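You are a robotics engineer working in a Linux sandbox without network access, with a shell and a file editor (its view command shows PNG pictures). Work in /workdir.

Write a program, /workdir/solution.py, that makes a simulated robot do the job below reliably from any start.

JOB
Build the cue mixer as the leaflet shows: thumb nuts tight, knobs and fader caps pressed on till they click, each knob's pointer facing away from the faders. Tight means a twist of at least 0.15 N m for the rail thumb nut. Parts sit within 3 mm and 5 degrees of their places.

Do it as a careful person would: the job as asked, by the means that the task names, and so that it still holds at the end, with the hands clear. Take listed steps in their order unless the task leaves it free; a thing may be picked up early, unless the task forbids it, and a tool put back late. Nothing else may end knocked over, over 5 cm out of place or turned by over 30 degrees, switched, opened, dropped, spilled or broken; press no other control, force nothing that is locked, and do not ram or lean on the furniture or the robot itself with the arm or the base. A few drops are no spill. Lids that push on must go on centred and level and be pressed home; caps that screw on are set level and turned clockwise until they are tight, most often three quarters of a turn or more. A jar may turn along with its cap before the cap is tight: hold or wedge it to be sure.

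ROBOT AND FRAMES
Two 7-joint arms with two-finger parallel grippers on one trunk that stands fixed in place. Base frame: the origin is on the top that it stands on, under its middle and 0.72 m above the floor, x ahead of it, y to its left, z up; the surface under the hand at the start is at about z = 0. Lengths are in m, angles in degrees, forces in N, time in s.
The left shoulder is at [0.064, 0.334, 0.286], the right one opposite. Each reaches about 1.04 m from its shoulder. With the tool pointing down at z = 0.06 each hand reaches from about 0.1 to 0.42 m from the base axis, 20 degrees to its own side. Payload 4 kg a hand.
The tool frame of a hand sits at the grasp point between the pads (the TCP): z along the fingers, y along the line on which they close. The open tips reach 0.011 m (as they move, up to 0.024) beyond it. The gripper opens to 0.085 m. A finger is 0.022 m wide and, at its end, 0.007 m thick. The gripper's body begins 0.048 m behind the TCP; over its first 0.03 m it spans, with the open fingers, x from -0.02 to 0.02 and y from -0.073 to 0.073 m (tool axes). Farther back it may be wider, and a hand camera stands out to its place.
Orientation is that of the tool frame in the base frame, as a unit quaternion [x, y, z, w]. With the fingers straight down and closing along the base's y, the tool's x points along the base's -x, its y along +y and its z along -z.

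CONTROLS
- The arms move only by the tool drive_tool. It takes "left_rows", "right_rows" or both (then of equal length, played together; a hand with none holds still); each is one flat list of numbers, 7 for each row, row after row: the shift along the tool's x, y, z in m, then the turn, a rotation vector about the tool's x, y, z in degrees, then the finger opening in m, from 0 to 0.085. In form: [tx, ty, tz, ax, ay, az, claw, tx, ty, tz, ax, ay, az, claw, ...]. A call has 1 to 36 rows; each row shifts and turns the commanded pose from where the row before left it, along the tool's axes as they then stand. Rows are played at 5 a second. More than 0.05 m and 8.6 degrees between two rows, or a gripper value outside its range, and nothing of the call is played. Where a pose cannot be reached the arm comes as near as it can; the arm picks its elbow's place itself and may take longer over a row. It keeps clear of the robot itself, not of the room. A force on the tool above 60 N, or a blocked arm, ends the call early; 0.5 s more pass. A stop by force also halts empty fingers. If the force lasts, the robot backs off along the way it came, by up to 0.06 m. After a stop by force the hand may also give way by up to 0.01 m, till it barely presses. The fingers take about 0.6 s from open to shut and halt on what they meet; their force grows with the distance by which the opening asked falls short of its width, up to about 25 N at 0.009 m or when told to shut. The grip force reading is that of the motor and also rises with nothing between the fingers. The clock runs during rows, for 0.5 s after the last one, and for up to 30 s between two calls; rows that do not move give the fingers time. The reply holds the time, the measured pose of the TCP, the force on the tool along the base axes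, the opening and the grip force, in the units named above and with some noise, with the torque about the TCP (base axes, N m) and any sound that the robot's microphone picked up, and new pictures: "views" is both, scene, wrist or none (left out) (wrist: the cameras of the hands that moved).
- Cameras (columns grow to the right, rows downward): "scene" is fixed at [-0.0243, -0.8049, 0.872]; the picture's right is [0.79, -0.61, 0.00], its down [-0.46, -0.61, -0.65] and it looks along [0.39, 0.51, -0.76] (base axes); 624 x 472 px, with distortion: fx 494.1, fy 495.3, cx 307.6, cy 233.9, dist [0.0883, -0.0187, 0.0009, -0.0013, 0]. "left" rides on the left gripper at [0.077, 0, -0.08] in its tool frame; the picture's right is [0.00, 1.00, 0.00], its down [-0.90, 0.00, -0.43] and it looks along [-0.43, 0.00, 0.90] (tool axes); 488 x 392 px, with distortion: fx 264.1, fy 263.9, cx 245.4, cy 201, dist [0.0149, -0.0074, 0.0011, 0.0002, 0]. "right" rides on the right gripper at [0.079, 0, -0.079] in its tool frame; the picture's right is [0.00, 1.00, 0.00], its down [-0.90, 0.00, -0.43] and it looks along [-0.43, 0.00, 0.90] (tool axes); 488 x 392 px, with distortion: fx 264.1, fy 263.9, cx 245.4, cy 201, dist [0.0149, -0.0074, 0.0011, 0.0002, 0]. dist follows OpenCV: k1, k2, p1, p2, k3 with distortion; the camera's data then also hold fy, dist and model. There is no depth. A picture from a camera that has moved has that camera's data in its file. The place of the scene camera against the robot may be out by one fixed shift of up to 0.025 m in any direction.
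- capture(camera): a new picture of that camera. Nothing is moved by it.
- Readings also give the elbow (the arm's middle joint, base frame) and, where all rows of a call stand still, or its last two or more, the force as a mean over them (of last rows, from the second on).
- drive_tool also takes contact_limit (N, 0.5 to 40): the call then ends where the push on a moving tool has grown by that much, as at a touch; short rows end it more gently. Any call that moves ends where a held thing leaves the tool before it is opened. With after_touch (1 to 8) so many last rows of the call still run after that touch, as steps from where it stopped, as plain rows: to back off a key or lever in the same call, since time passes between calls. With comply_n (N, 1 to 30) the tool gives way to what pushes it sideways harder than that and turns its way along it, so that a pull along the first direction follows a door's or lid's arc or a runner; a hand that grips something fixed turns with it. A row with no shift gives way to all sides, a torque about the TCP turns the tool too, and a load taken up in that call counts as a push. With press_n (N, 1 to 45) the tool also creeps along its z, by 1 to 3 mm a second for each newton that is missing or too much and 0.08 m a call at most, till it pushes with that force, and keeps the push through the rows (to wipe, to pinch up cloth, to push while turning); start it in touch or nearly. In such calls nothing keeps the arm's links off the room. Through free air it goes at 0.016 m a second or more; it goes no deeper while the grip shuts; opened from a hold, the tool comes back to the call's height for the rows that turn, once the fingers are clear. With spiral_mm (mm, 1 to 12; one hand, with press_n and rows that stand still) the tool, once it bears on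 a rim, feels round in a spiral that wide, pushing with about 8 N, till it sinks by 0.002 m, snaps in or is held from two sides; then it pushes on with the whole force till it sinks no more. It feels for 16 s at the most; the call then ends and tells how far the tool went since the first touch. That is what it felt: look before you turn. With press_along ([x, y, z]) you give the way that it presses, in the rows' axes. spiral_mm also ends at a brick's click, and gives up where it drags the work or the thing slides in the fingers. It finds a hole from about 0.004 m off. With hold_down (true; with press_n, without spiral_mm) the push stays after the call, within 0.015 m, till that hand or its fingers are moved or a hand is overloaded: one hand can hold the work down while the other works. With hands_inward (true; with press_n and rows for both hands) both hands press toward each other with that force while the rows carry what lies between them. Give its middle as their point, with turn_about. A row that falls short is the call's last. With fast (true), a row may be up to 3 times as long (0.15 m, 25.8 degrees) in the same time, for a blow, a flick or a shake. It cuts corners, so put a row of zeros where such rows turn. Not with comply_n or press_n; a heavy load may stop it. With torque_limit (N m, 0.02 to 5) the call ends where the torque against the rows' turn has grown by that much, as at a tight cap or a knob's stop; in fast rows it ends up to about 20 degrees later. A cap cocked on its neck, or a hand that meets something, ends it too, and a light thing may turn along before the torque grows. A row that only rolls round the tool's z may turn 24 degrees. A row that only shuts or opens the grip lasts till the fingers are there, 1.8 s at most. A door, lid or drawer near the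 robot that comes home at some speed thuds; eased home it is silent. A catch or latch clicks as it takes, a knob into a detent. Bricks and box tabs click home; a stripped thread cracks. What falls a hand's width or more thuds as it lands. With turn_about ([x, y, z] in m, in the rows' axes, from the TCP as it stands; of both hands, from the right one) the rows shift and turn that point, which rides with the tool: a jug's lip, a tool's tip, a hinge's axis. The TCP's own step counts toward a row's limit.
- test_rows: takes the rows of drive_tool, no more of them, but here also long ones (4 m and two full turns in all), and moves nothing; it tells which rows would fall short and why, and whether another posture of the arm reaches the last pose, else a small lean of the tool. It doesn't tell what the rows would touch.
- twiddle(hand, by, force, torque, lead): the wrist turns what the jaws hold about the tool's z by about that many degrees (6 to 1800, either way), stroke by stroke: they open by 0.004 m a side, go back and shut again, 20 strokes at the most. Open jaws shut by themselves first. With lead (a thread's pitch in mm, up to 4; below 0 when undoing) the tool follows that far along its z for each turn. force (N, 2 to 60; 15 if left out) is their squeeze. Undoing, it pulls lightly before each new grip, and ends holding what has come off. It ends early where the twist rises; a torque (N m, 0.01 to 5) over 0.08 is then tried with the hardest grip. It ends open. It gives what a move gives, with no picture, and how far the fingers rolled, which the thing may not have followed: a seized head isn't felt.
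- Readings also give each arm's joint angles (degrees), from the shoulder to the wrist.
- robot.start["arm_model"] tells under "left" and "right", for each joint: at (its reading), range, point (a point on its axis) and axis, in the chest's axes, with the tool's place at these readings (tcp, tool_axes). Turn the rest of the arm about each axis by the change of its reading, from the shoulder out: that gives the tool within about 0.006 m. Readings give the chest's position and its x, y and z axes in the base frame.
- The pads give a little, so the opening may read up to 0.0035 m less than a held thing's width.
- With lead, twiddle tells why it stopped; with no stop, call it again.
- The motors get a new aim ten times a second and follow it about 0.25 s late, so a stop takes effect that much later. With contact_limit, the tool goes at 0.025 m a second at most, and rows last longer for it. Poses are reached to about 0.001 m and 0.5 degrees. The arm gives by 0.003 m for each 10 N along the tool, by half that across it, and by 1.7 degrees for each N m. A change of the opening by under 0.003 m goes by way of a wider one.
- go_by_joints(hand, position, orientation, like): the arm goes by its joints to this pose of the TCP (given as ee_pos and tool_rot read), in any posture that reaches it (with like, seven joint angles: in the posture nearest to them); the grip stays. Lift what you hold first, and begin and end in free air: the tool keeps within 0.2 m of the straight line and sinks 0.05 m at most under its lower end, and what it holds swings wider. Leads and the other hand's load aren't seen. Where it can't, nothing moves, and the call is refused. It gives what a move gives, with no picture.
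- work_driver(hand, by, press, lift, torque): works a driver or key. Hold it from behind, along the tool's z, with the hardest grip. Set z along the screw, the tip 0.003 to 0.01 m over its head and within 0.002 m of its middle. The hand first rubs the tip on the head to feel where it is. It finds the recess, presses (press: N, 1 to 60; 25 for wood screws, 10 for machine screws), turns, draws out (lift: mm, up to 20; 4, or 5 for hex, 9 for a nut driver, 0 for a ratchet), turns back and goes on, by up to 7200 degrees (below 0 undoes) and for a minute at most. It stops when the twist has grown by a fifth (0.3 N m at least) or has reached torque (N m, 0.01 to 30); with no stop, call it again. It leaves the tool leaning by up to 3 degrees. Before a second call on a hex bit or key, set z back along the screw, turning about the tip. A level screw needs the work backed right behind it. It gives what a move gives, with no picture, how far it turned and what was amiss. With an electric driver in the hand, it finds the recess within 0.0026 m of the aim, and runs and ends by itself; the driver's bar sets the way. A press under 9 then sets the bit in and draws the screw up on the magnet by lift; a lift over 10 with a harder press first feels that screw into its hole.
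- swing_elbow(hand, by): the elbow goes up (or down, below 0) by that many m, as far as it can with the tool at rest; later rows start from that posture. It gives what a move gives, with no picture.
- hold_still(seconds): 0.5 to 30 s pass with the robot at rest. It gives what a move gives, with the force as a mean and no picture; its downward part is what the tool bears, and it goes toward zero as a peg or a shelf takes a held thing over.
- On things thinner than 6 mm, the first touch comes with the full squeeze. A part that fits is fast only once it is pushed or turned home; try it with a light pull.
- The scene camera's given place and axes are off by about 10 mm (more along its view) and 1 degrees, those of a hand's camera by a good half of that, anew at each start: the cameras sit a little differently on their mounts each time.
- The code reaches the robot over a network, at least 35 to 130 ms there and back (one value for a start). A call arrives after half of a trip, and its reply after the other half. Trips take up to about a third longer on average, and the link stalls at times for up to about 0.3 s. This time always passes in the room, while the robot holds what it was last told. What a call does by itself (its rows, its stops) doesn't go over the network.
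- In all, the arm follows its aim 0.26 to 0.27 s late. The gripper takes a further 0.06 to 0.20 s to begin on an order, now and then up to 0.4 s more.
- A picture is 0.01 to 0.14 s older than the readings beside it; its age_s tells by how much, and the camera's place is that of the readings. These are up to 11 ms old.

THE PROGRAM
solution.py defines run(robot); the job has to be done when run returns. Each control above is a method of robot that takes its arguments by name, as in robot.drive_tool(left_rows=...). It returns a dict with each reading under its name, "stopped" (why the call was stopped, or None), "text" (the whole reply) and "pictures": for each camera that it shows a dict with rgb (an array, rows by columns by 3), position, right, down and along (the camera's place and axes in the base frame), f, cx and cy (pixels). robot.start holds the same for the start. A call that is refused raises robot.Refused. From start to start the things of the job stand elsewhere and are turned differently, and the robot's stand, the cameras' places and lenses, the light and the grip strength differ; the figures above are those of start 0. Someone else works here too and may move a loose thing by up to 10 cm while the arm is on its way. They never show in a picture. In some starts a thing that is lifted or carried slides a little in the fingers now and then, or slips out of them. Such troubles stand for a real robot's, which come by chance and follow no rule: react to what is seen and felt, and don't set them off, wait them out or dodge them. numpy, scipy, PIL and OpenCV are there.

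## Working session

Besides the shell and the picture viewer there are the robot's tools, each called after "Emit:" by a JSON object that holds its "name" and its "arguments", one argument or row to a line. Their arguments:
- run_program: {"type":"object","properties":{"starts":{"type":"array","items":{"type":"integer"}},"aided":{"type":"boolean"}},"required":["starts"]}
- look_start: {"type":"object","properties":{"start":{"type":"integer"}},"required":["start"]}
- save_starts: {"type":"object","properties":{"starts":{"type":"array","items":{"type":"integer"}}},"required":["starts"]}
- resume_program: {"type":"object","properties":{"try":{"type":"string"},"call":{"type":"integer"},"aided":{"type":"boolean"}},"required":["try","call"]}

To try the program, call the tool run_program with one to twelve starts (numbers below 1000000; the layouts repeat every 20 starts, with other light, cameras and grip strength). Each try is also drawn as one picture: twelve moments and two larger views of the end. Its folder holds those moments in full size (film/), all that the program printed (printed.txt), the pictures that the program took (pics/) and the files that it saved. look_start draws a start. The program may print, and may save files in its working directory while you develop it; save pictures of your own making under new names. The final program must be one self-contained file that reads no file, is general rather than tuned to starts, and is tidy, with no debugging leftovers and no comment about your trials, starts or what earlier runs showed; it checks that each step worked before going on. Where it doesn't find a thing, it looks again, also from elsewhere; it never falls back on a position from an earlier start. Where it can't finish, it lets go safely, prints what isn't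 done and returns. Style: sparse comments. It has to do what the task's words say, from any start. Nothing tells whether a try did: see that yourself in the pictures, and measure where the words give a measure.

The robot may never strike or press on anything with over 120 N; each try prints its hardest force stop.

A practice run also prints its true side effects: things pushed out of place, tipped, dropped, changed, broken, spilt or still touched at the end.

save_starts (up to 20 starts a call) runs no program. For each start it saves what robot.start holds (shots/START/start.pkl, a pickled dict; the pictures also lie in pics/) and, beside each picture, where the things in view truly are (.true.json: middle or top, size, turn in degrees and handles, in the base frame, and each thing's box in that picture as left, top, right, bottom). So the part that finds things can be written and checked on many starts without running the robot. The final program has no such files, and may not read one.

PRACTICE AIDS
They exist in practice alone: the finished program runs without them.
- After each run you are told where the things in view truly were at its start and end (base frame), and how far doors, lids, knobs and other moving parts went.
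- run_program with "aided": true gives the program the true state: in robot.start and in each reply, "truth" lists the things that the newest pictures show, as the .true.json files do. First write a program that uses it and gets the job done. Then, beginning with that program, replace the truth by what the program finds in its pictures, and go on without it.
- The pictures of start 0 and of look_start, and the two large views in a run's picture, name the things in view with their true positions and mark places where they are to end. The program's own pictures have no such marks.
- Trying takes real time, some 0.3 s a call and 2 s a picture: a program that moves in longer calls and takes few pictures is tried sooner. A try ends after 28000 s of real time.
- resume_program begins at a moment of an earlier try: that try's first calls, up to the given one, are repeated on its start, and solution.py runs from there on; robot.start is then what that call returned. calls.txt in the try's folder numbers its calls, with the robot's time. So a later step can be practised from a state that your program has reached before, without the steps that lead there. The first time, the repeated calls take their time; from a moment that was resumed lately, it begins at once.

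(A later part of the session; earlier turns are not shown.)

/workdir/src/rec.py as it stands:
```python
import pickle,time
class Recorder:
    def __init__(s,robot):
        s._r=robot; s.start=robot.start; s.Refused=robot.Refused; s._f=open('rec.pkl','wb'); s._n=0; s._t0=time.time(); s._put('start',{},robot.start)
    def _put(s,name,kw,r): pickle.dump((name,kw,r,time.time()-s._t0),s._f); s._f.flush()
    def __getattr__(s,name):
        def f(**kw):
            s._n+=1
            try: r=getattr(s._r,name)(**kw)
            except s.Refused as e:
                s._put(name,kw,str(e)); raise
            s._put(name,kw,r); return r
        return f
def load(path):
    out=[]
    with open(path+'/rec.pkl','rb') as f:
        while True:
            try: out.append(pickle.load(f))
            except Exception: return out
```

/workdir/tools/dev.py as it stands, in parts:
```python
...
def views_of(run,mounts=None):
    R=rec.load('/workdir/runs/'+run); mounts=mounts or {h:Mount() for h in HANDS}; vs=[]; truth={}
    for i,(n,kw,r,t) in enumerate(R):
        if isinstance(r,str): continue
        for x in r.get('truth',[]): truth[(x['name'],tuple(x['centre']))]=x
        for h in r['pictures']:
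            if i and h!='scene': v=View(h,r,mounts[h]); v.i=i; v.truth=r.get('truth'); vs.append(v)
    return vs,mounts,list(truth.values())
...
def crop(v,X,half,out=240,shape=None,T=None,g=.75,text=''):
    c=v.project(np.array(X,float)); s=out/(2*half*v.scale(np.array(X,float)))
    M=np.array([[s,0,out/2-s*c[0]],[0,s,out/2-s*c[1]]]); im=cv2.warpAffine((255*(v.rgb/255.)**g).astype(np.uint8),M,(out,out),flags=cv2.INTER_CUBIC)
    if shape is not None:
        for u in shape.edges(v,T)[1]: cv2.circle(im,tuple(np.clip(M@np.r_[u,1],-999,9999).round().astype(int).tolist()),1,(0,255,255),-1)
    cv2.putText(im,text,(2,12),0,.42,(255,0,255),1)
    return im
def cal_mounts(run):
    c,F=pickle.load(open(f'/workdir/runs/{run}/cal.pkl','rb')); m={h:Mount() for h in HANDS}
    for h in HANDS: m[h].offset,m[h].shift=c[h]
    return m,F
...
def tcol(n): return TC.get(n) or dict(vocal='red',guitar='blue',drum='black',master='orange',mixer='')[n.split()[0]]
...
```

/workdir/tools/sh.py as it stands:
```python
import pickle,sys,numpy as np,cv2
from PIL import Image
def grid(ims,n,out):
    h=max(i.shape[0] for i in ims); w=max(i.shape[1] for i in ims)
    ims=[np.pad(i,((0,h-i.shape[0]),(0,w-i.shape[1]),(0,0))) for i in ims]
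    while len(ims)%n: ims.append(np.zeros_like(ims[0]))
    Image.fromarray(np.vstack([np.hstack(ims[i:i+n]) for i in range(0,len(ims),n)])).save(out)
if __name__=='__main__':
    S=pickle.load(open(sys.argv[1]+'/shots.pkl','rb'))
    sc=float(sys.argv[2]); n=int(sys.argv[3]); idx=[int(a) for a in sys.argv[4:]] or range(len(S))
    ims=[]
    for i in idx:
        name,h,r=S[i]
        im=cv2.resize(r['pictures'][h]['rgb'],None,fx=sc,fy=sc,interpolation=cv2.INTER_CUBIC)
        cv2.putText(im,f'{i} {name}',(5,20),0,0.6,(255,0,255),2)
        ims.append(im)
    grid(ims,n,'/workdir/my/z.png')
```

```bash
cd /workdir; cat src/d_plan.py src/e_arms.py src/f_job.py
```

```text
# ---------------------------------------------------------------- planning

CARRY_HEIGHT = 78.0
LOOK_OPENING = 20.0
CAMERA = pose((78, 0, -79.5), pitch=-25.5) @ pose(yaw=90)


class Move:
    """One pick and place. grip is the tool's pose in the part's frame, target the part's pose at the end."""

    def __init__(self, hand, grip, width, opening, target, release, cost):
        self.hand, self.grip, self.width, self.opening = hand, grip, width, opening
        self.target, self.release, self.cost = target, release, cost


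def grips(kind, up_now, up_after, leans):
    """Tool poses in the part's frame that keep the fingertips off the ground at both ends, with widths and costs."""
    spins = azimuth(up_now) + np.arange(0, 360, 15) if kind.round else np.arange(0, 360, 90)
    spin, lean, short = grid(spins, leans, [0, 2.5, 5]).T
    across_x = (spin // 90 % 2).astype(int)
    width = np.array(kind.widths, float)[across_x]
    G = downward(kind.hold, spin, lean)
    G[:, :3, 3] += (kind.depth - short)[:, None] * G[:, :3, 2]
    floors = [(up, (kind.shape.solid @ up).min()) for up in (up_now, up_after)] + [(UP, 6.7)] * (kind is STRIP)
    for up, floor in floors:
        lowest = G[:, :3, 3] @ up - 11 * abs(G[:, :3, 0] @ up) - (width / 2 + 12) * abs(G[:, :3, 1] @ up)
        G[:, :3, 3] += np.maximum(floor + 1.9 - lowest, 0)[:, None] * up
    aside, off_centre, depth = np.einsum("ni,nij->jn", G[:, :3, 3] - kind.hold, G[:, :3, :3])
    G[:, :3, 3] -= off_centre[:, None] * G[:, :3, 1] + 24.2 * G[:, :3, 2]
    cost = 0.3 * (kind.depth - depth) + 0.05 * abs(aside) + 0.4 * across_x * (kind is STRIP)
    keep = (depth > -2.6) & (abs(aside) < 8) & (G[:, :3, 2] @ up_now < -0.3) & (G[:, :3, 2] @ up_after < -0.3)
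    return G[keep], width[keep], cost[keep]


def above(T, rise):
    """T raised without moving along the line on which the fingers close."""
    across = T[..., :3, 1]
    return shifted(T, rise * unit(UP - across * across[..., 2:]))


def rise_to_carry(kind, T):
    return max(CARRY_HEIGHT - apply(T, kind.shape.solid)[:, 2].min(), 28.0) if kind is not FRAME else 50.0


def reach_cost(hand, T, rise):
    room = np.minimum(slack(hand, T), slack(hand, above(T, rise)))
    return np.where(room > 0, np.maximum(0, 1 - room / 15), np.inf)


def finger_room(obstacles, T, rise, width, gaps):
    """The first of the openings that fits at T and on the way down to it, and a cost for tightness."""
    for gap in gaps:
        room = obstacles.clearance(T, width + gap, width)
        if room > 0.9:
            higher = min(obstacles.clearance(above(T, r), width + gap) for r in (5, rise / 2, rise))
            if higher > 0.9:
                return width + gap, 0.12 * (gaps[0] - gap) + 0.15 * max(0, 6 - higher)
    return None, np.inf


def cheapest(kind, obstacles, T, options, accept=None, patience=150):
    """The cheapest of (cost, hand, grip, width, target) that the fingers have room for."""
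    best, at_pick = None, {}
    for cost, hand, G, width, target in sorted(options, key=lambda option: option[0]):
        if not patience or cost > (best.cost - 0.1 if best else 1e9):
            break
        if G.tobytes() not in at_pick:
            at_pick[G.tobytes()] = finger_room(obstacles, T @ G, rise_to_carry(kind, T), width, (12, 8, 4.5))
        opening, tight = at_pick[G.tobytes()]
        if opening:
            patience -= 1
            release, tight_after = finger_room(obstacles, target @ G, rise_to_carry(kind, target), width, (8, 4.5))
            cost += tight + tight_after
            if release and (not best or cost < best.cost) and (not accept or accept(target)):
                best = Move(hand, G, width, opening, target, release, cost)
    return best


def plan_fitting(kind, obstacles, T, goal, hand_costs):
    """A move that brings the part to its place with the tool upright there, or None."""
    G, width, cost = grips(kind, T[2, :3], UP, [0])
    options = []
    for hand, target in itertools.product(HANDS, goal @ pose(yaw=kind.spins)):
        if len(G):
            roll = joints(hand, target @ G)[:, 6]
            total = (cost + hand_costs[hand] + reach_cost(hand, T @ G, rise_to_carry(kind, T))
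                     + reach_cost(hand, target @ G, rise_to_carry(kind, target))
                     + abs(roll - joints(hand, T @ G)[:, 6]) / 400 + abs(roll) / (100 if kind is NUT else 600))
            options += [(total[i], hand, G[i], width[i], target) for i in np.flatnonzero(np.isfinite(total))]
    return cheapest(kind, obstacles, T, options)


def free_spots(world, thing):
    room = world.free_room(thing)[::6, ::6]
    for need in ((45, 30, 20) if thing.kind.small else (thing.kind.shape.radius + 12, thing.kind.shape.radius, 50)):
        if (room > need).sum() > 25:
            break
    return Mosaic.point(6 * np.argwhere(room > need), 0)


def resting_poses(kind, up, spots):
    """The part on each spot of the table with that one of its directions up, in twelve turns."""
    R = nudged(np.eye(4), np.r_[0, 0, 0, unit(np.cross(up + [1e-6, 0, 0], UP)) * angle_between(up, UP)])
    height = -(kind.shape.solid @ up).min()
    return (pose((spots + height * UP)[:, None], np.arange(0, 360, 30.0)) @ R).reshape(-1, 4, 4)


def plan_regrasp(world, obstacles, thing, goal, hand_costs):
    """A move that leaves the part on the table, more upright or within better reach, or None."""
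    kind, T, up = thing.kind, thing.T, thing.T[2, :3]
    spots = free_spots(world, thing)
    onward = np.full(len(spots), np.inf)
    for hand in HANDS:
        if np.isfinite(upright_cost(hand, goal[:3, 3] + 20 * UP, 30)):
            onward = np.minimum(onward, hand_costs[hand] + 2 * upright_cost(hand, spots + 40 * UP, 90))
    onward = np.minimum(onward, 6) + (norm(spots - thing.middle, axis=1) + 0.5 * norm(spots - goal[:3, 3], axis=1)) / 300
    best = np.argsort(onward)[:200]
    best = np.r_[best[:30], best[30::5]]
    spots, onward = spots[best], np.repeat(onward[best], 12)
    sides = heading(azimuth(up) * kind.round + np.array([0, 180] if kind is STRIP else [0, 90, 180, 270]))
    rests = [UP] + sorted(sides, key=lambda side: -side @ up) * (up[2] < 0.7) + [-UP] * (up[2] < -0.7)
    for rest in rests:
        targets = resting_poses(kind, rest, spots)
        G, width, cost = grips(kind, up, rest, np.arange(-180, 180, 6))
        tilt, tilt_after = angle_between(G[:, :3, 2], -up), angle_between(G[:, :3, 2], -rest)
        cost = cost + (tilt / 40) ** 2 + (tilt_after / 60) ** 2
        options = []
        for hand in HANDS if len(G) else ():
            total = cost + hand_costs[hand] + reach_cost(hand, T @ G, rise_to_carry(kind, T))
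            usable = (i for i in np.argsort(total)[:600] if np.isfinite(total[i])
                      and finger_room(obstacles, T @ G[i], rise_to_carry(kind, T), width[i], (4.5,))[0])
            for i in itertools.islice(usable, 8):
                turn = abs(joints(hand, targets @ G[i]) - joints(hand, T @ G[i])).max(1)
                each = total[i] + onward + turn / 150 + 2 * reach_cost(hand, targets @ G[i], CARRY_HEIGHT)
                options += [(each[j], hand, G[i], width[i], targets[j]) for j in np.flatnonzero(np.isfinite(each))]

        def helps(target):
            return obstacles.distance(apply(target, kind.shape.solid)) > 8 and (
                rest[2] < 0.5 or plan_fitting(kind, obstacles, target, goal, hand_costs))

        move = cheapest(kind, obstacles, T, options, helps, 500)
        if move:
            return move
    return None


def upright_cost(hand, at, rise):
    return reach_cost(hand, downward(at, azimuth(at - SHOULDER[hand])), rise)


def plan_route(hand, start, goal, obstacles, opening, load=None):
    """Poses to go to by the joints, one after the other, the last being the goal; or None."""
    here = tool_at(hand, start[None])[0]
    between = tool_at(hand, (start + joints(hand, goal))[None] / 2)[0]

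    def raised(T, up, out):
        return shifted(T, up * UP + out * heading(azimuth(T[:3, 3] - SHOULDER[hand])))

    def room_at(T):
        room = obstacles.clearance(T, opening)
        if load is not None:
            room = min(room, obstacles.distance(apply(T, load)), apply(T, load)[:, 2].min() - BOARD)
        return room

    routes = [[]]
    for up, out in [(30, 0), (80, 0), (40, -100), (40, 100), (160, 0), (140, -150), (100, 180), (260, -100), (240, -250)]:
        routes += [[raised(between, up, out)], [raised(here, up, out), raised(goal, up, out)]]
    need = min(12.0, room_at(here) - 1.5, room_at(goal) - 1.5)
    best = (min(need - 2, 2.0), None)
    for route in routes:
        if any(slack(hand, T) < 0 for T in route):
            continue
        room, ends = np.inf, [start] + [joints(hand, T) for T in route + [goal]]
        for a, b in zip(ends, ends[1:]):
            count = int(abs(b - a) @ [0.4, 0.3, 0.1, 0.2, 0.1, 0.15, 0.08]) + 3
            for T in tool_at(hand, np.linspace(a, b, count)[1:]):
                room = min(room, room_at(T))
                if room <= best[0]:
                    break
        if room >= need:
            return route + [goal]
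        if room > best[0]:
            best = (room, route + [goal])
    return best[1]


def viewpoints(hand, X, distance, slant):
    """Tool poses from which the hand's camera has the points X in view and does not shade them, with costs."""
    target = X.mean(0)
    bearing, yaw, lean, tilt, far = grid(np.arange(0, 360, 20), np.arange(0, 360, 30), [5, 25, 42],
                                         [0.5 * slant, slant, 1.4 * slant], [1, 1.3, 1.7]).T
    sight = np.sin(np.radians(tilt))[:, None] * heading(bearing) + np.cos(np.radians(tilt))[:, None] * UP
    T = downward(target + distance * far[:, None] * sight, bearing + yaw, lean) @ pose(-CAMERA[:3, 3])
    Y = apply(inv(T @ CAMERA), X)
    x, y = np.moveaxis(Y[..., :2] / np.maximum(Y[..., 2:], 1), -1, 0)
    cut_off = ((abs(x) > 0.84) | (y < -0.66) | (y > np.where(abs(x) > 0.35, 0.25, 0.08))).mean(1)
    shade = sum(np.maximum(0, 1 - angle_between(apply(T, z * UP) - target, UP) / 40) for z in (0, -80, -200))
    cost = 3 * (far - 1) + abs(tilt - slant) / 15 + 0.8 * shade + 8 * cut_off
    keep = (cut_off < 0.3) & (slack(hand, T) > 2) & (apply(T, 24 * UP)[:, 2] > 62)
    return T[keep], sight[keep], cost[keep]


# ---------------------------------------------------------------- moving the arms

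class Setback(Exception):
    """A step did not go as planned."""


class Slipped(Setback):
    """The held part has left the fingers."""


class Arms:
    def __init__(self, robot, world):
        self.robot, self.world, self.reply = robot, world, robot.start
        self.mounts = {hand: Mount() for hand in HANDS}
        self.aim = {hand: tool_reading(robot.start, hand) for hand in HANDS}
        self.claw = {hand: 85.0 for hand in HANDS}
        self.parked = set()
        self.hand = HANDS[0]
        self.held = self.move = None

    @property
    def tool(self):
        return tool_reading(self.reply, self.hand)

    @property
    def opening(self):
        return 1000 * self.reply[self.hand + "_opening"]

    def angles(self, hand):
        return np.array(self.reply[hand + "_joint angles"])

    def call(self, control, **arguments):
        try:
            self.reply = getattr(self.robot, control)(**arguments)
        except self.robot.Refused as refusal:
            raise Setback(f"{control} was refused: {refusal}") from None
        if self.held and ("left the tool" in self.reply["text"] or self.opening < 0.4 * self.move.width):
            self.aim[self.hand] = self.tool
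            raise Slipped(f"the {self.held.kind.name} slipped out")
        return self.reply

    def drive(self, T=None, claw=None, step=25.0, still=0, **options):
        """Goes straight to T, then stands still for some rows. Tells whether it got there."""
        hand = self.hand
        if claw is not None:
            self.claw[hand] = claw
        path = [self.aim[hand]] + ([] if T is None else straight(self.aim[hand], T, step))
        path += path[-1:] * still
        rows = [np.r_[D[:3, 3] / 1000, Rotation.from_matrix(D[:3, :3]).as_rotvec(degrees=True), self.claw[hand] / 1000]
                for D in inv(np.array(path[:-1])) @ np.array(path[1:])]
        reply = self.call("drive_tool", **{hand + "_rows": np.concatenate(rows).round(7).tolist()}, **options)
        self.aim[hand] = path[-1]
        if "press_n" in options or "is now the measured" in reply["text"]:
            self.aim[hand] = self.tool
        elif reply["stopped"]:
            way = unit(path[-1][:3, 3] - path[0][:3, 3])
            self.aim[hand] = shifted(path[0], way * (way @ (self.tool[:3, 3] - path[0][:3, 3])))
        return not reply["stopped"] and norm(self.tool[:3, 3] - path[-1][:3, 3]) < 4

    def fingers(self, opening):
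        if abs(self.claw[self.hand] - opening) > 1:
            self.drive(claw=opening, still=1)

    def hop(self, T):
        reply = self.call("go_by_joints", hand=self.hand, position=(T[:3, 3] / 1000).tolist(),
                          orientation=Rotation.from_matrix(T[:3, :3]).as_quat().tolist(), like=joints(self.hand, T).tolist())
        arrived = not reply["stopped"] and norm(self.tool[:3, 3] - T[:3, 3]) < 5 and turn_between(self.tool, T) < 3
        self.aim[self.hand] = T if arrived else self.tool
        if not arrived:
            raise Setback(f"the arm fell short: {reply['stopped']}")

    def travel(self, T, obstacles=None):
        load = apply(inv(self.move.grip), self.held.kind.shape.solid[::5]) if self.held else None
        route = plan_route(self.hand, self.angles(self.hand), T, obstacles or self.world.obstacles(self.held),
                           self.opening, load)
        if route is None:
            raise Setback("no clear way for the arm")
        self.parked.discard(self.hand)
        for stop in route:
            self.hop(stop)

    def use(self, hand):
        """Makes this the working hand, with the other one out of its way."""
        for other in set(HANDS) - {hand} - self.parked:
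            self.park(other)
        self.hand = hand

    def park(self, hand):
        self.hand = hand
        self.travel(downward(beside(hand, 96, 340), 96 * SIDE[hand]))
        self.parked.add(hand)

    def picture(self):
        self.drive(still=1, views="wrist")
        return View(self.hand, self.reply, self.mounts[self.hand])

    def look_at(self, X, count, distance, slant=30, earlier=()):
        """Pictures of the points X from directions well apart."""
        obstacles, target = self.world.obstacles(self.held), X.mean(0)
        poses, sights, costs = viewpoints(self.hand, X, distance, slant)
        beyond = np.arange(norm(X - target, axis=1).max() + 14, distance, 8)[:, None]
        views = []
        if not self.held and self.claw[self.hand] > 40:
            self.fingers(LOOK_OPENING)
        for _ in range(count + 3 if len(poses) else 0):
            total = costs + abs(joints(self.hand, poses) - self.angles(self.hand)).max(1) / 120
            for view in [*earlier, *views]:
                total += 4 * np.maximum(0, 1 - angle_between(sights, view.eye - target) / (1.6 * slant))
            best = (np.inf, None)
            for i in np.argsort(total)[:400]:
                if total[i] >= best[0]:
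                    break
                if obstacles.clearance(poses[i], self.opening) > (19 if self.held else 12):
                    hidden = len(beyond) and obstacles.distance(target + beyond * sights[i]) < 10
                    best = min(best, (total[i] + 3 * hidden, i))
            if best[1] is None:
                break
            costs[best[1]] = np.inf
            try:
                self.travel(poses[best[1]], obstacles)
                views.append(self.picture())
            except Slipped:
                raise
            except Setback:
                costs[norm(poses[:, :3, 3] - poses[best[1], :3, 3], axis=1) < 70] += 2
            if len(views) == count:
                break
        return views


def beside(hand, outward, radius, z=360.0):
    return SHOULDER[hand] * [1, 1, 0] + radius * heading(outward * SIDE[hand]) + z * UP


# ---------------------------------------------------------------- the job

class Builder:
    def __init__(self, robot):
        self.world = World()
        self.arms = Arms(robot, self.world)
        self.surveys = 0
        self.mishaps = dict.fromkeys(HANDS, 0)

    def survey(self):
        """Pictures of the whole table from high up, from other places each time."""
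        arms, views = self.arms, []
        stations = [(-72, 360), (-48, 470), (-24, 340), (0, 540), (24, 340), (48, 500), (72, 360), (96, 420)]
        if self.surveys:
            stations = [(outward + (9, -9, 0)[self.surveys % 3], 860 - radius) for outward, radius in stations]
        self.surveys += 1
        for hand in sorted(HANDS, key=lambda h: SIDE[h] * arms.aim[h][1, 3]):
            arms.use(hand)
            arms.fingers(4)
            for outward, radius in stations[::-1] if hand in arms.parked else stations:
                try:
                    arms.travel(downward(beside(hand, outward, radius), (outward - 90) * SIDE[hand], 25))
                    views.append(arms.picture())
                except Setback:
                    continue
            if SIDE[hand] * azimuth(arms.aim[hand][:3, 3] - SHOULDER[hand]) > 85:
                arms.parked.add(hand)
        return views

    def get_ready(self):
        """Finds the frame, calibrates both hand cameras on it and maps the table."""
        arms, world = self.arms, self.world
        for arms.hand in HANDS:
            arms.drive(shifted(arms.tool, max(1.0, 370 - arms.tool[2, 3]) * UP), claw=4)
        for _ in range(3):
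            overview = self.survey()
            world.frame = find_frame(overview)
            if world.frame is not None:
                break
        else:
            raise Setback("the frame was not found")
        for hand, mount in arms.mounts.items():
            mount.table_colour = table_colour([view for view in overview if view.hand == hand])
        world.frame = calibrate(overview, world.frame)
        world.take_stock(overview)
        close = []
        for hand in sorted(HANDS, key=lambda h: h != arms.hand):
            arms.use(hand)
            close += arms.look_at(apply(world.frame, grid([-125, 0, 125], [-98, 0, 98], [39])), 5, 265, 24)
        world.frame = calibrate(overview + close, world.frame)
        world.take_stock(overview)

    def hand_costs(self):
        return {hand: 0.5 * (hand != self.arms.hand) + 0.8 * self.mishaps[hand] for hand in HANDS}

    def hand_for(self, at, goal=None):
        def cost(hand):
            total = self.hand_costs()[hand] + min(upright_cost(hand, at + 20 * UP, 70), 3)
            total += max(0, norm((at - SHOULDER[hand])[:2]) - 640) / 60
            return total + (0 if goal is None else min(upright_cost(hand, goal + 20 * UP, 30), 1))

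        return min(HANDS, key=cost)

    def inspect(self, thing, goal):
        """Looks closely at a part and updates its kind and pose. If it is not there, it is struck off."""
        self.arms.use(self.hand_for(thing.middle, goal))
        if thing.kind in (STRIP, RAIL):
            kinds, extent, distance, reach = [thing.kind], apply(thing.T, 1.05 * thing.kind.shape.hull), 235, 20
        else:
            kinds, extent, distance, reach = SMALL_KINDS[thing.colour], ring(thing.middle, 22, 6), 205, 12
        views = self.arms.look_at(extent, 3, distance, 32)
        score, kind, T = recognise(kinds, thing.colour, views, thing.T, reach) if len(views) > 1 else (0, None, None)
        if score < 0.33:
            self.world.things.remove(thing)
            self.world.not_found.append((thing.colour, thing.middle))
            return False
        thing.kind, thing.T, thing.certainty = kind, settled(kind, T), 1.0
        return True
```

```bash
cd /workdir; cat tools/dev.py tools/pics.py /tmp/t6.py; cat tools/lay.py; ls my | tail -30; df -h /workdir | tail -1
```

```text
import sys,glob,time,pickle; sys.path.insert(0,'/workdir/src'); sys.path.insert(0,'/workdir/tools')
import rec
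from sh import grid as mont
for f in sorted(glob.glob('/workdir/src/[a-z]_*.py')): exec(compile(open(f).read(),f,'exec'))
np.set_printoptions(precision=2,suppress=True,linewidth=200)
def views_of(run,mounts=None):
    R=rec.load('/workdir/runs/'+run); mounts=mounts or {h:Mount() for h in HANDS}; vs=[]; truth={}
    for i,(n,kw,r,t) in enumerate(R):
        if isinstance(r,str): continue
        for x in r.get('truth',[]): truth[(x['name'],tuple(x['centre']))]=x
        for h in r['pictures']:
            if i and h!='scene': v=View(h,r,mounts[h]); v.i=i; v.truth=r.get('truth'); vs.append(v)
    return vs,mounts,list(truth.values())
def old_views(run,mounts):
    vs=[]
    for i,(n,h,d) in enumerate(pickle.load(open(f'/workdir/runs/{run}/shots.pkl','rb'))): v=View(h,d,mounts[h]); v.i=i; v.name=n; vs.append(v)
    return vs
def crop(v,X,half,out=240,shape=None,T=None,g=.75,text=''):
    c=v.project(np.array(X,float)); s=out/(2*half*v.scale(np.array(X,float)))
    M=np.array([[s,0,out/2-s*c[0]],[0,s,out/2-s*c[1]]]); im=cv2.warpAffine((255*(v.rgb/255.)**g).astype(np.uint8),M,(out,out),flags=cv2.INTER_CUBIC)
    if shape is not None:
        for u in shape.edges(v,T)[1]: cv2.circle(im,tuple(np.clip(M@np.r_[u,1],-999,9999).round().astype(int).tolist()),1,(0,255,255),-1)
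    cv2.putText(im,text,(2,12),0,.42,(255,0,255),1)
    return im
def cal_mounts(run):
    c,F=pickle.load(open(f'/workdir/runs/{run}/cal.pkl','rb')); m={h:Mount() for h in HANDS}
    for h in HANDS: m[h].offset,m[h].shift=c[h]
    return m,F
COL=dict(red=(220,0,0),blue=(0,60,255),black=(0,0,0),orange=(255,120,0),brass=(170,140,0),cream=(255,230,150),green=(0,170,0),yellow=(255,230,0),grey=(120,120,140),steel=(0,200,200))
TC={'vocal strip':'cream','guitar strip':'green','drum strip':'yellow','master strip':'grey','clamp rail':'steel','rail thumb nut':'brass'}
def tcol(n): return TC.get(n) or dict(vocal='red',guitar='blue',drum='black',master='orange',mixer='')[n.split()[0]]
def draw_world(W):
    im=np.full(Mosaic.SIZE+(3,),255,np.uint8); im[W.top]=(230,200,230); im[W.table]=(215,225,215); im[Mosaic.cell(W.obstacles().points)]=(150,150,150); im[W.boards]=(220,190,150)
    for t in W.things: im[Mosaic.cell(t.points())]=COL[t.colour]
    return cv2.resize(im[::-1,::-1],None,fx=1.7,fy=1.7,interpolation=cv2.INTER_NEAREST)
def check_stock(W,tr):
    from collections import Counter
    c=Counter(t.colour for t in W.things); want=dict(red=3,blue=3,black=3,orange=1,brass=4,cream=1,green=1,yellow=1,grey=1,steel=2)
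    out=[f'{k}:{c[k]}/{n}' for k,n in want.items() if c[k]!=n]
    for x in tr:
        if 'frame' in x['name']: continue
        P=np.array(x['centre'])*1000; L=[t for t in W.things if t.colour==tcol(x['name'])]
        if not L: continue
        t=min(L,key=lambda t:norm(t.middle-P)); e=t.middle-P
        dy=wrap(azimuth(t.T[:3,0])-x['yaw']) if t.kind is STRIP else 0
        if norm(e)>(3 if t.kind else 9) or abs(dy)>3: out.append(f"{x['name']} off {e.round()} dyaw {dy:.0f} tilt {angle_between(t.T[:3,2],UP):.0f}/{x['tilt']}")
    return out
import sys; sys.path.insert(0,'/workdir/src'); sys.path.insert(0,'/workdir/tools')
import rec,cv2
from sh import grid
# usage: pics.py scale ncols run:idx,idx ... (idx = call numbers, a-b ranges; none = all)
sc=float(sys.argv[1]); n=int(sys.argv[2]); ims=[]
for a in sys.argv[3:]:
    run,_,idx=a.partition(':'); R=rec.load('/workdir/runs/'+run)
    I=[j for x in idx.split(',') for j in (range(int(x.split('-')[0]),int(x.split('-')[-1])+1))] if idx else range(1,len(R))
    for i in I:
        if i>=len(R) or isinstance(R[i][2],str): continue
        for h,p in R[i][2]['pictures'].items():
            im=cv2.resize(p['rgb'],None,fx=sc,fy=sc,interpolation=cv2.INTER_AREA if sc<1 else cv2.INTER_CUBIC); cv2.putText(im,f'{run[4:]} {i} {h[0]}',(5,15),0,0.45,(255,0,255),1); ims.append(im)
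grid(ims,n,'/workdir/my/z.png')
import sys; sys.path.insert(0,'/workdir/tools')
from dev import *
ims=[]
for s in (21,22,25,36):
    m,F=cal_mounts(f'015_start{s}'); vs,m,tr=views_of(f'015_start{s}',m)
    for h in HANDS: m[h].table_colour=table_colour([v for v in vs if v.hand==h])
    W=World(); W.frame=F; t=time.time(); W.take_stock(vs); print(s,time.time()-t,check_stock(W,tr)); ims.append(draw_world(W))
mont(ims,2,'/workdir/my/z.png')
import json,glob,numpy as np,cv2,sys
sys.path.insert(0,'/workdir/tools')
from sh import grid
ims=[]
SH=np.array([[.06,.33],[.06,-.33]])
for s in range(20):
    T={}
    for f in glob.glob(f'shots/{s}/pics/*.true.json'):
        for t in json.load(open(f))['things']: T[(t['name'],tuple(t['centre']))]=t
    im=np.full((250,480,3),255,np.uint8); P=lambda p:(int(240-p[1]*250),int(215-p[0]*250))
    for sh in SH:
        for r in (.05,.225,.728): cv2.circle(im,P(sh),int(r*250),(190,190,190),1)
    for t in T.values():
        a=np.radians(t['yaw']); R=np.array([[np.cos(a),-np.sin(a)],[np.sin(a),np.cos(a)]]); c=np.array(t['centre'][:2])
        pts=[P(c+R@(np.array(k)*t['size'][:2])/2) for k in ((1,1),(1,-1),(-1,-1),(-1,1))]
        cv2.polylines(im,[np.array(pts)],True,(255,0,0) if t['tilt']>3 else (0,0,0),1)
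        if 'frame' in t['name']:
            st=[c+R@[i*.104,j*.082] for i in (-1,1) for j in (-1,1)]
            d=np.array([[np.linalg.norm(p-sh) for sh in SH] for p in st])
            m=np.minimum(d-.226,.728-d)
            print(s,c,t['yaw'],'margin per stud',(m.max(1)*1000).round(),'per arm',(m.min(0)*1000).round(),[(x['name'],x['tilt']) for x in T.values() if x['tilt']>10])
    cv2.putText(im,str(s),(5,20),0,.6,(0,0,255),2); ims.append(im)
grid(ims,4,'my/z.png')
cal15.npy
m0.png
m12.png
m18.png
m6.png
z.png
/dev/vda        252G  1.7G   80G   3% /
```

Emit:
{"name": "run_program", "arguments": {
  "starts": [41,42,43,44],
  "aided": true
}}

```text
start 41: the program ran to its end; ended at 467 s after 202 calls; force stops 0; side effects: none; picture: runs/017_start41/film.png
truly, at the start (base frame, m): mixer frame middle [0.352, -0.207, 0.03], turned -42.0 degrees; vocal strip middle [0.208, 0.033, 0.031], turned -45.0 degrees; guitar strip middle [0.04, 0.177, 0.027], turned -114.0 degrees; drum strip middle [0.256, -0.016, 0.031], turned -45.0 degrees; master strip middle [0.16, 0.081, 0.031], turned -45.0 degrees; clamp rail middle [0.664, -0.333, 0.021], turned -45.0 degrees; clamp rail middle [0.692, -0.305, 0.021], turned -45.0 degrees; rail thumb nut middle [0.497, -0.547, 0.008], turned 19.0 degrees; rail thumb nut middle [0.527, -0.468, 0.011], turned 128.0 degrees; rail thumb nut middle [0.454, -0.477, 0.008], turned 5.0 degrees; rail thumb nut middle [0.565, -0.411, 0.017], turned -77.0 degrees; vocal knob middle [0.565, -0.204, 0.009], turned -111.0 degrees; guitar knob middle [0.521, -0.397, 0.018], turned -133.0 degrees; drum knob middle [0.515, -0.282, 0.009], turned -144.0 degrees; vocal knob middle [0.539, -0.117, 0.009], turned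 37.0 degrees; guitar knob middle [0.562, -0.566, 0.009], turned 81.0 degrees
truly, at the end (base frame, m): mixer frame middle [0.352, -0.207, 0.03], turned -42.0 degrees; vocal strip middle [0.208, 0.033, 0.031], turned -45.0 degrees; guitar strip middle [0.04, 0.177, 0.027], turned -114.0 degrees; drum strip middle [0.256, -0.016, 0.031], turned -45.0 degrees; master strip middle [0.16, 0.081, 0.031], turned -45.0 degrees; clamp rail middle [0.664, -0.333, 0.021], turned -45.0 degrees; clamp rail middle [0.692, -0.305, 0.021], turned -45.0 degrees; rail thumb nut middle [0.497, -0.547, 0.008], turned 19.0 degrees; rail thumb nut middle [0.527, -0.468, 0.011], turned 128.0 degrees; rail thumb nut middle [0.454, -0.477, 0.008], turned 5.0 degrees; rail thumb nut middle [0.565, -0.411, 0.017], turned -77.0 degrees; vocal knob middle [0.565, -0.204, 0.009], turned -111.0 degrees; guitar knob middle [0.521, -0.397, 0.018], turned -133.0 degrees; drum knob middle [0.515, -0.282, 0.009], turned -144.0 degrees; vocal knob middle [0.539, -0.117, 0.009], turned 37.0 degrees; guitar knob middle [0.562, -0.566, 0.009], turned 81.0 degrees
real 673 cpu 30 MB 207

start 42: the program ran to its end; ended at 506 s after 203 calls; force stops 0; side effects: none; picture: runs/017_start42/film.png
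truly, at the start (base frame, m): mixer frame middle [0.31, -0.336, 0.03], turned 0.0 degrees; vocal strip middle [0.37, -0.024, 0.031], turned -90.0 degrees; guitar strip middle [0.282, 0.218, 0.022], turned 141.0 degrees; drum strip middle [0.589, -0.284, 0.022], turned 114.0 degrees; master strip middle [0.294, -0.119, 0.031], turned -76.0 degrees; clamp rail middle [0.434, -0.605, 0.021], turned -90.0 degrees; clamp rail middle [0.474, -0.605, 0.021], turned -90.0 degrees; rail thumb nut middle [0.242, -0.467, 0.008], turned 80.0 degrees; rail thumb nut middle [0.335, -0.834, 0.008], turned -89.0 degrees; rail thumb nut middle [0.141, -0.749, 0.008], turned -54.0 degrees; rail thumb nut middle [0.323, -0.746, 0.008], turned -92.0 degrees; vocal knob middle [0.286, -0.641, 0.018], turned 100.0 degrees; guitar knob middle [0.179, -0.588, 0.009], turned -40.0 degrees; drum knob middle [0.327, -0.454, 0.009], turned 16.0 degrees; vocal knob middle [0.287, -0.496, 0.018], turned -146.0 degrees; guitar knob middle [0.515, -0.381, 0.009], turned -77.0 degrees
truly, at the end (base frame, m): mixer frame middle [0.31, -0.336, 0.03], turned 0.0 degrees; vocal strip middle [0.37, -0.024, 0.031], turned -90.0 degrees; guitar strip middle [0.282, 0.218, 0.022], turned 141.0 degrees; drum strip middle [0.589, -0.284, 0.022], turned 114.0 degrees; master strip middle [0.294, -0.119, 0.031], turned -76.0 degrees; clamp rail middle [0.434, -0.605, 0.021], turned -90.0 degrees; clamp rail middle [0.474, -0.605, 0.021], turned -90.0 degrees; rail thumb nut middle [0.242, -0.467, 0.008], turned 80.0 degrees; rail thumb nut middle [0.335, -0.834, 0.008], turned -89.0 degrees; rail thumb nut middle [0.133, -0.848, 0.008], turned -63.0 degrees; rail thumb nut middle [0.323, -0.746, 0.008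], turned -92.0 degrees; vocal knob middle [0.286, -0.641, 0.018], turned 100.0 degrees; guitar knob middle [0.179, -0.588, 0.009], turned -40.0 degrees; drum knob middle [0.327, -0.454, 0.009], turned 16.0 degrees; vocal knob middle [0.287, -0.496, 0.018], turned -146.0 degrees; guitar knob middle [0.515, -0.381, 0.009], turned -77.0 degrees
real 728 cpu 34 MB 206

start 43: the program ran to its end; ended at 448 s after 186 calls; force stops 0; side effects: none; picture: runs/017_start43/film.png
truly, at the start (base frame, m): mixer frame middle [0.212, -0.022, 0.03], turned -5.0 degrees; vocal strip middle [0.37, 0.276, 0.031], turned -90.0 degrees; guitar strip middle [0.324, 0.474, 0.028], turned -123.0 degrees; drum strip middle [0.37, 0.208, 0.031], turned -90.0 degrees; master strip middle [0.37, 0.344, 0.031], turned -90.0 degrees; clamp rail middle [0.434, -0.305, 0.021], turned -90.0 degrees; clamp rail middle [0.474, -0.305, 0.021], turned -90.0 degrees; rail thumb nut middle [0.256, -0.51, 0.008], turned 52.0 degrees; rail thumb nut middle [0.257, -0.443, 0.01], turned -170.0 degrees; rail thumb nut middle [0.53, 0.028, 0.008], turned -5.0 degrees; rail thumb nut middle [0.208, -0.317, 0.008], turned 5.0 degrees; vocal knob middle [0.32, -0.179, 0.018], turned 35.0 degrees; guitar knob middle [0.279, -0.384, 0.018], turned 102.0 degrees; drum knob middle [0.552, 0.082, 0.009], turned -147.0 degrees; vocal knob middle [0.469, 0.008, 0.009], turned 170.0 degrees; guitar knob middle [0.596, -0.027, 0.009], turned -46.0 degrees
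truly, at the end (base frame, m): mixer frame middle [0.212, -0.022, 0.03], turned -5.0 degrees; vocal strip middle [0.37, 0.276, 0.031], turned -90.0 degrees; guitar strip middle [0.324, 0.474, 0.028], turned -123.0 degrees; drum strip middle [0.37, 0.208, 0.031], turned -90.0 degrees; master strip middle [0.37, 0.344, 0.031], turned -90.0 degrees; clamp rail middle [0.434, -0.305, 0.021], turned -90.0 degrees; clamp rail middle [0.474, -0.305, 0.021], turned -90.0 degrees; rail thumb nut middle [0.256, -0.51, 0.008], turned 52.0 degrees; rail thumb nut middle [0.257, -0.443, 0.01], turned -170.0 degrees; rail thumb nut middle [0.53, 0.028, 0.008], turned -5.0 degrees; rail thumb nut middle [0.208, -0.317, 0.008], turned 5.0 degrees; vocal knob middle [0.32, -0.179, 0.018], turned 35.0 degrees; guitar knob middle [0.279, -0.384, 0.018], turned 102.0 degrees; drum knob middle [0.552, 0.082, 0.009], turned -147.0 degrees; vocal knob middle [0.469, 0.008, 0.009], turned 170.0 degrees; guitar knob middle [0.596, -0.027, 0.009], turned -46.0 degrees
real 653 cpu 27 MB 206

start 44: the program ran to its end; ended at 528 s after 232 calls; force stops 0; side effects: none; picture: runs/017_start44/film.png
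truly, at the start (base frame, m): mixer frame middle [0.31, 0.312, 0.03], turned -87.0 degrees; vocal strip middle [0.351, 0.609, 0.031], turned -79.0 degrees; guitar strip middle [0.428, 0.755, 0.031], turned 70.0 degrees; drum strip middle [0.329, 0.529, 0.031], turned 92.0 degrees; master strip middle [0.544, 0.5, 0.022], turned -32.0 degrees; clamp rail middle [0.434, -0.005, 0.021], turned -90.0 degrees; clamp rail middle [0.474, -0.005, 0.021], turned -90.0 degrees; rail thumb nut middle [0.388, 0.143, 0.008], turned 130.0 degrees; rail thumb nut middle [0.339, -0.192, 0.008], turned 70.0 degrees; rail thumb nut middle [0.144, 0.047, 0.008], turned -70.0 degrees; rail thumb nut middle [0.256, 0.142, 0.011], turned 4.0 degrees; vocal knob middle [0.452, 0.214, 0.009], turned -85.0 degrees; guitar knob middle [0.273, -0.101, 0.018], turned -76.0 degrees; drum knob middle [0.346, -0.06, 0.018], turned -153.0 degrees; vocal knob middle [0.246, -0.162, 0.009], turned -35.0 degrees; guitar knob middle [0.61, 0.24, 0.009], turned 174.0 degrees
truly, at the end (base frame, m): mixer frame middle [0.31, 0.312, 0.03], turned -87.0 degrees; vocal strip middle [0.351, 0.609, 0.031], turned -79.0 degrees; guitar strip middle [0.428, 0.755, 0.031], turned 70.0 degrees; drum strip middle [0.329, 0.529, 0.031], turned 92.0 degrees; master strip middle [0.544, 0.5, 0.022], turned -32.0 degrees; clamp rail middle [0.434, -0.005, 0.021], turned -90.0 degrees; clamp rail middle [0.474, -0.005, 0.021], turned -90.0 degrees; rail thumb nut middle [0.388, 0.143, 0.008], turned 130.0 degrees; rail thumb nut middle [0.339, -0.192, 0.008], turned 70.0 degrees; rail thumb nut middle [0.144, 0.047, 0.008], turned -70.0 degrees; rail thumb nut middle [0.256, 0.142, 0.011], turned 4.0 degrees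; vocal knob middle [0.452, 0.214, 0.009], turned -85.0 degrees; guitar knob middle [0.273, -0.101, 0.018], turned -76.0 degrees; drum knob middle [0.346, -0.06, 0.018], turned -153.0 degrees; vocal knob middle [0.246, -0.162, 0.009], turned -35.0 degrees; guitar knob middle [0.61, 0.24, 0.009], turned 174.0 degrees
real 759 cpu 32 MB 214
```

```bash
cd /workdir; for s in 41 42 43 44; do echo == $s; cat runs/017_start$s/log.txt; done; du -sh runs/017_start41; ls runs/017_start41
```

```text
== 41
[56] ready 182.85523748397827 16.182403692
[63] black True fader cap [ 693.85 -605.01    8.  ] 90.0
[69] black False None [ 892. -572.    9.] 0.0
[75] blue True knob [ 563.23 -566.55    9.  ] 0.0
[81] blue True fader cap [ 640.83 -548.75   13.4 ] 35.0
[87] brass True thumb nut [ 497.35 -547.13    7.5 ] 0.0
[93] brass True thumb nut [ 453.72 -477.51    7.5 ] 0.0
[99] brass True thumb nut [ 526.01 -470.45   11.82] 24.0
[106] red True fader cap [ 625.95 -462.04   17.  ] 90.0
[112] brass True thumb nut [ 565.21 -411.04   16.5 ] 0.0
[119] blue True knob [ 521.24 -396.73   18.  ] 0.0
[126] orange True fader cap [ 429.1  -370.19    8.  ] 90.0
[136] steel True rail [ 664.38 -333.76   24.53] 86.0
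[146] steel True rail [ 664.52 -332.41   23.36] 40.0
[152] black True knob [ 515.8  -281.37    9.  ] 0.0
[160] red True knob [ 564.33 -203.08    9.  ] 0.0
[166] red True knob [ 538.16 -116.44    9.  ] 0.0
[172] yellow True strip [256.13 -15.4   31.  ] 0.0
[178] black True knob [522.04 -10.71   9.  ] 0.0
[184] cream True strip [207.94  32.34  32.8 ] 2.0
[192] grey True strip [159.59  80.75  32.2 ] 3.0
[202] green True strip [ 40.27 176.39  27.86] 4.0
== 42
[56] ready 190.29830074310303 20.371067328
[63] brass True thumb nut [ 334.55 -834.21    7.5 ] 0.0
[69] black True knob [ 375.68 -776.01    9.  ] 0.0
[75] brass True thumb nut [ 141.53 -749.96    7.5 ] 0.0
[81] brass True thumb nut [ 323.3  -746.38    7.5 ] 0.0
[87] orange True fader cap [ 211.06 -732.15    7.  ] 0.0
[93] blue True fader cap [ 270.11 -682.43   16.  ] 0.0
[99] black True fader cap [ 140.51 -658.03    7.  ] 0.0
[105] red True knob [ 286.19 -641.74   18.  ] 0.0
[111] steel True rail [ 474.38 -605.41   21.02] 7.0
[117] steel True rail [ 434.22 -605.29   20.59] 8.0
[123] blue True knob [ 179.5  -588.42    9.  ] 0.0
[134] brass False None [ 700. -560.    9.] 0.0
[140] red True knob [ 287.07 -495.62   18.  ] 0.0
[146] red True fader cap [ 131.86 -477.35    8.  ] 90.0
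[152] brass True thumb nut [ 241.85 -467.23    7.5 ] 0.0
[158] black True knob [ 327.53 -453.9     9.2 ] 90.0
[164] blue True knob [ 515.73 -381.35    9.  ] 0.0
[172] yellow True strip [ 589.45 -284.62   22.  ] 0.0
[178] grey True strip [ 294.26 -119.05   31.23] 2.0
[186] cream True strip [370.23 -24.34  31.45] 2.0
[197] green True strip [282.3  217.24  22.47] 3.0
[203] black False None [340. 292.  18.] 0.0
== 43
[58] ready 182.88356065750122 16.737461999
[65] brass True thumb nut [ 256.02 -509.67    7.5 ] 0.0
[71] brass True thumb nut [ 257.28 -441.91    9.19] 39.0
[77] blue True knob [ 278.53 -383.51   18.  ] 0.0
[84] brass True thumb nut [ 208.08 -316.95    7.5 ] 0.0
[92] steel True rail [ 435.11 -305.89   22.97] 41.0
[99] steel True rail [ 474.39 -305.1    20.59] 6.0
[107] black True fader cap [ 225.47 -200.06    8.  ] 90.0
[114] red True knob [ 319.97 -179.12   18.  ] 0.0
[120] red True fader cap [492.03 -94.52   8.  ] 90.0
[126] black True knob [540.37 -91.78   9.  ] 0.0
[132] blue True fader cap [444.69 -51.24   7.  ] 0.0
[138] blue True knob [595.83 -27.12   9.  ] 0.0
[144] red True knob [469.3    8.29   9.  ] 0.0
[150] orange True fader cap [594.14  25.85   7.  ] 0.0
[156] brass True thumb nut [530.4   27.91   7.5 ] 0.0
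[162] black True knob [551.84  82.56   9.  ] 0.0
[168] yellow True strip [369.92 208.39  31.  ] 0.0
[174] cream True strip [370.   276.02  31.49] 2.0
[180] grey True strip [369.92 344.56  31.38] 3.0
[186] green True strip [324.46 473.44  28.7 ] 8.0
== 44
[88] ready 246.08395218849182 18.830944477
[94] brass True thumb nut [ 338.92 -192.18    7.5 ] 0.0
[100] red True knob [ 246.29 -161.68    9.  ] 0.0
[106] black True knob [ 341.62 -129.77   18.2 ] 90.0
[114] blue True knob [ 273.15 -101.07   18.  ] 0.0
[121] black True knob [346.23 -60.03  18.  ] 0.0
[127] steel True rail [474.38  -4.84  20.75] 5.0
[133] steel True rail [433.15  -6.28  22.99] 40.0
[141] brass True thumb nut [144.5   46.71   7.5 ] 0.0
[147] red True fader cap [245.22  50.16  14.26] 41.0
[153] blue True fader cap [310.74 136.14   7.  ] 0.0
[159] brass True thumb nut [388.22 143.16   7.5 ] 0.0
[166] brass True thumb nut [256.04 142.11  10.8 ] 90.0
[172] red True knob [451.97 214.2    9.  ] 0.0
[183] blue True knob [609.99 239.63   9.  ] 0.0
[189] orange True fader cap [476.7  288.51   7.  ] 0.0
[195] black True knob [529.01 302.61   9.  ] 0.0
[201] grey True strip [544.86 499.47  22.52] 3.0
[207] yellow True strip [328.65 529.12  31.  ] 0.0
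[213] black False None [248. 548.   9.] 0.0
[219] cream True strip [351.03 608.84  31.73] 2.0
[225] green True strip [428.25 754.68  32.19] 10.0
[232] black True fader cap [356.29 794.6   11.5 ] 63.0
76M	runs/017_start41
cal.pkl
calls.txt
film
film.png
insp.pkl
log.txt
pics
printed.txt
rec.pkl
solution.py
```

View /workdir/runs/017_start41/film.png

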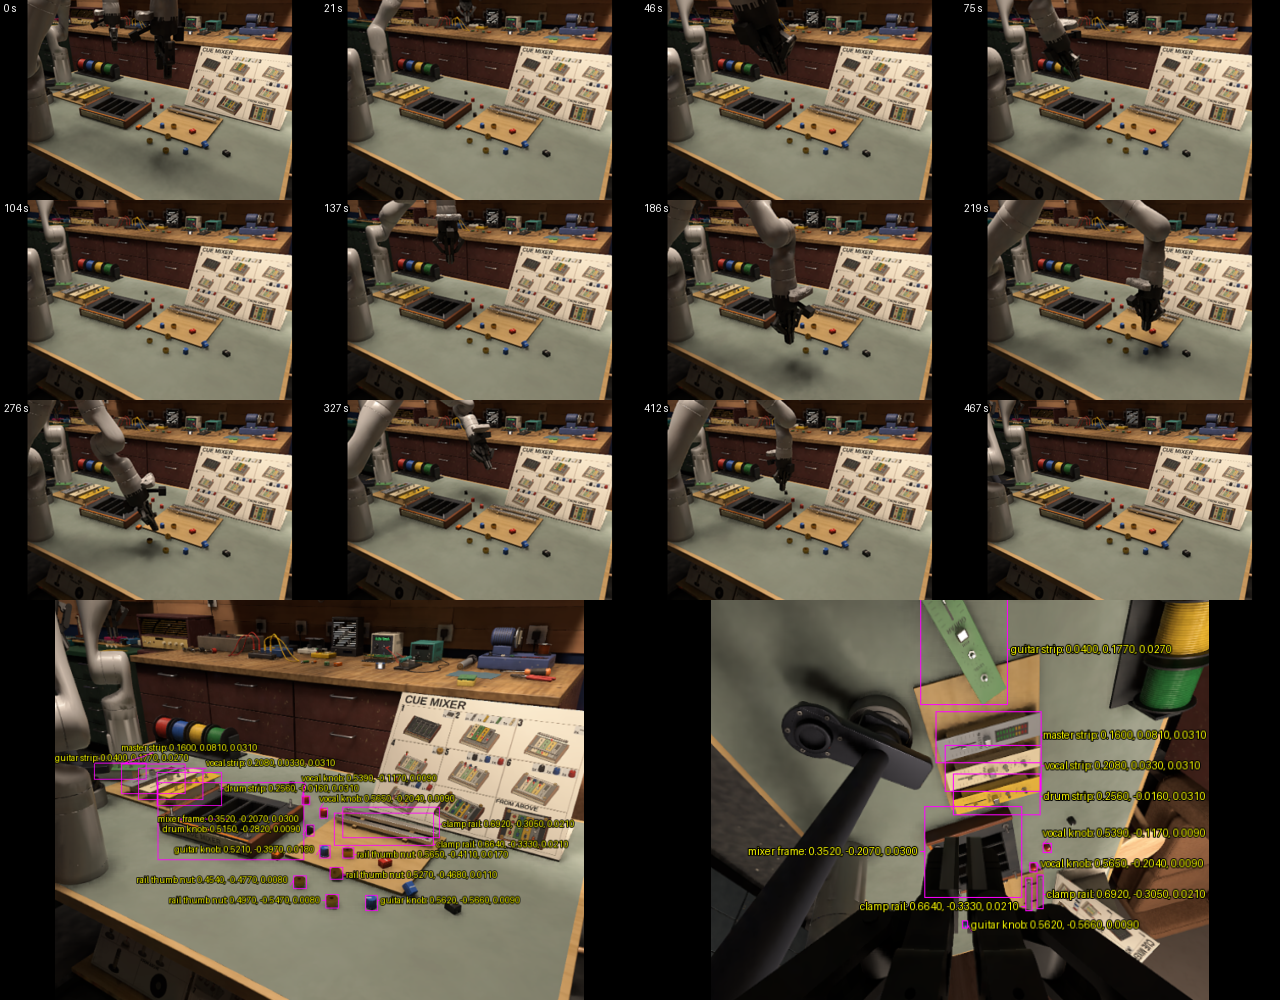

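```bash
cd /workdir; python3 - <<'E'
import re
s=open('tools/dev.py').read()
s=s.replace("for h in HANDS: m[h].offset,m[h].shift=c[h]","for h in HANDS:\n        m[h].offset,m[h].shift=c[h][:2]\n        if len(c[h])>2: m[h].table_colour=c[h][2]")
s+='''
def insp(run):
    m,F=cal_mounts(run); vs,m,tr=views_of(run,m); out=[]
    for k,c,T,a,b,cert in pickle.load(open(f'/workdir/runs/{run}/insp.pkl','rb')):
        V=[v for v in vs if a<v.i<=b]; L=[x for x in tr if 'frame' not in x['name'] and tcol(x['name'])==c and norm(np.array(x['centre'])*1000-T[:3,3])<25]
        out.append(dict(kind=k,colour=c,T=T,views=V,truth=L[0] if L else None,run=run,a=a))
    return out,vs,F,tr
'''
open('tools/dev.py','w').write(s)
E
cat > /tmp/a1.py <<'E'
import sys; sys.path.insert(0,'/workdir/tools')
from dev import *
ims=[]
for s in (41,43):
    I,vs,F,tr=insp(f'017_start{s}')
    for d in [d for d in I if d['kind']=='rail'][:1]:
        print(d['truth'])
        for v in d['views']: ims.append(crop(v,d['T'][:3,3],135,520))
mont(ims,3,'/workdir/my/z.png')
E
python3 /tmp/a1.py
```

```text
{'name': 'clamp rail', 'centre': [0.664, -0.333, 0.021], 'size': [0.228, 0.016, 0.009], 'yaw': -45.0, 'tilt': 0, 'foot_top_z': [0.016, 0.025]}
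{'name': 'clamp rail', 'centre': [0.434, -0.305, 0.021], 'size': [0.228, 0.016, 0.009], 'yaw': -90.0, 'tilt': 0, 'foot_top_z': [0.016, 0.025]}
```

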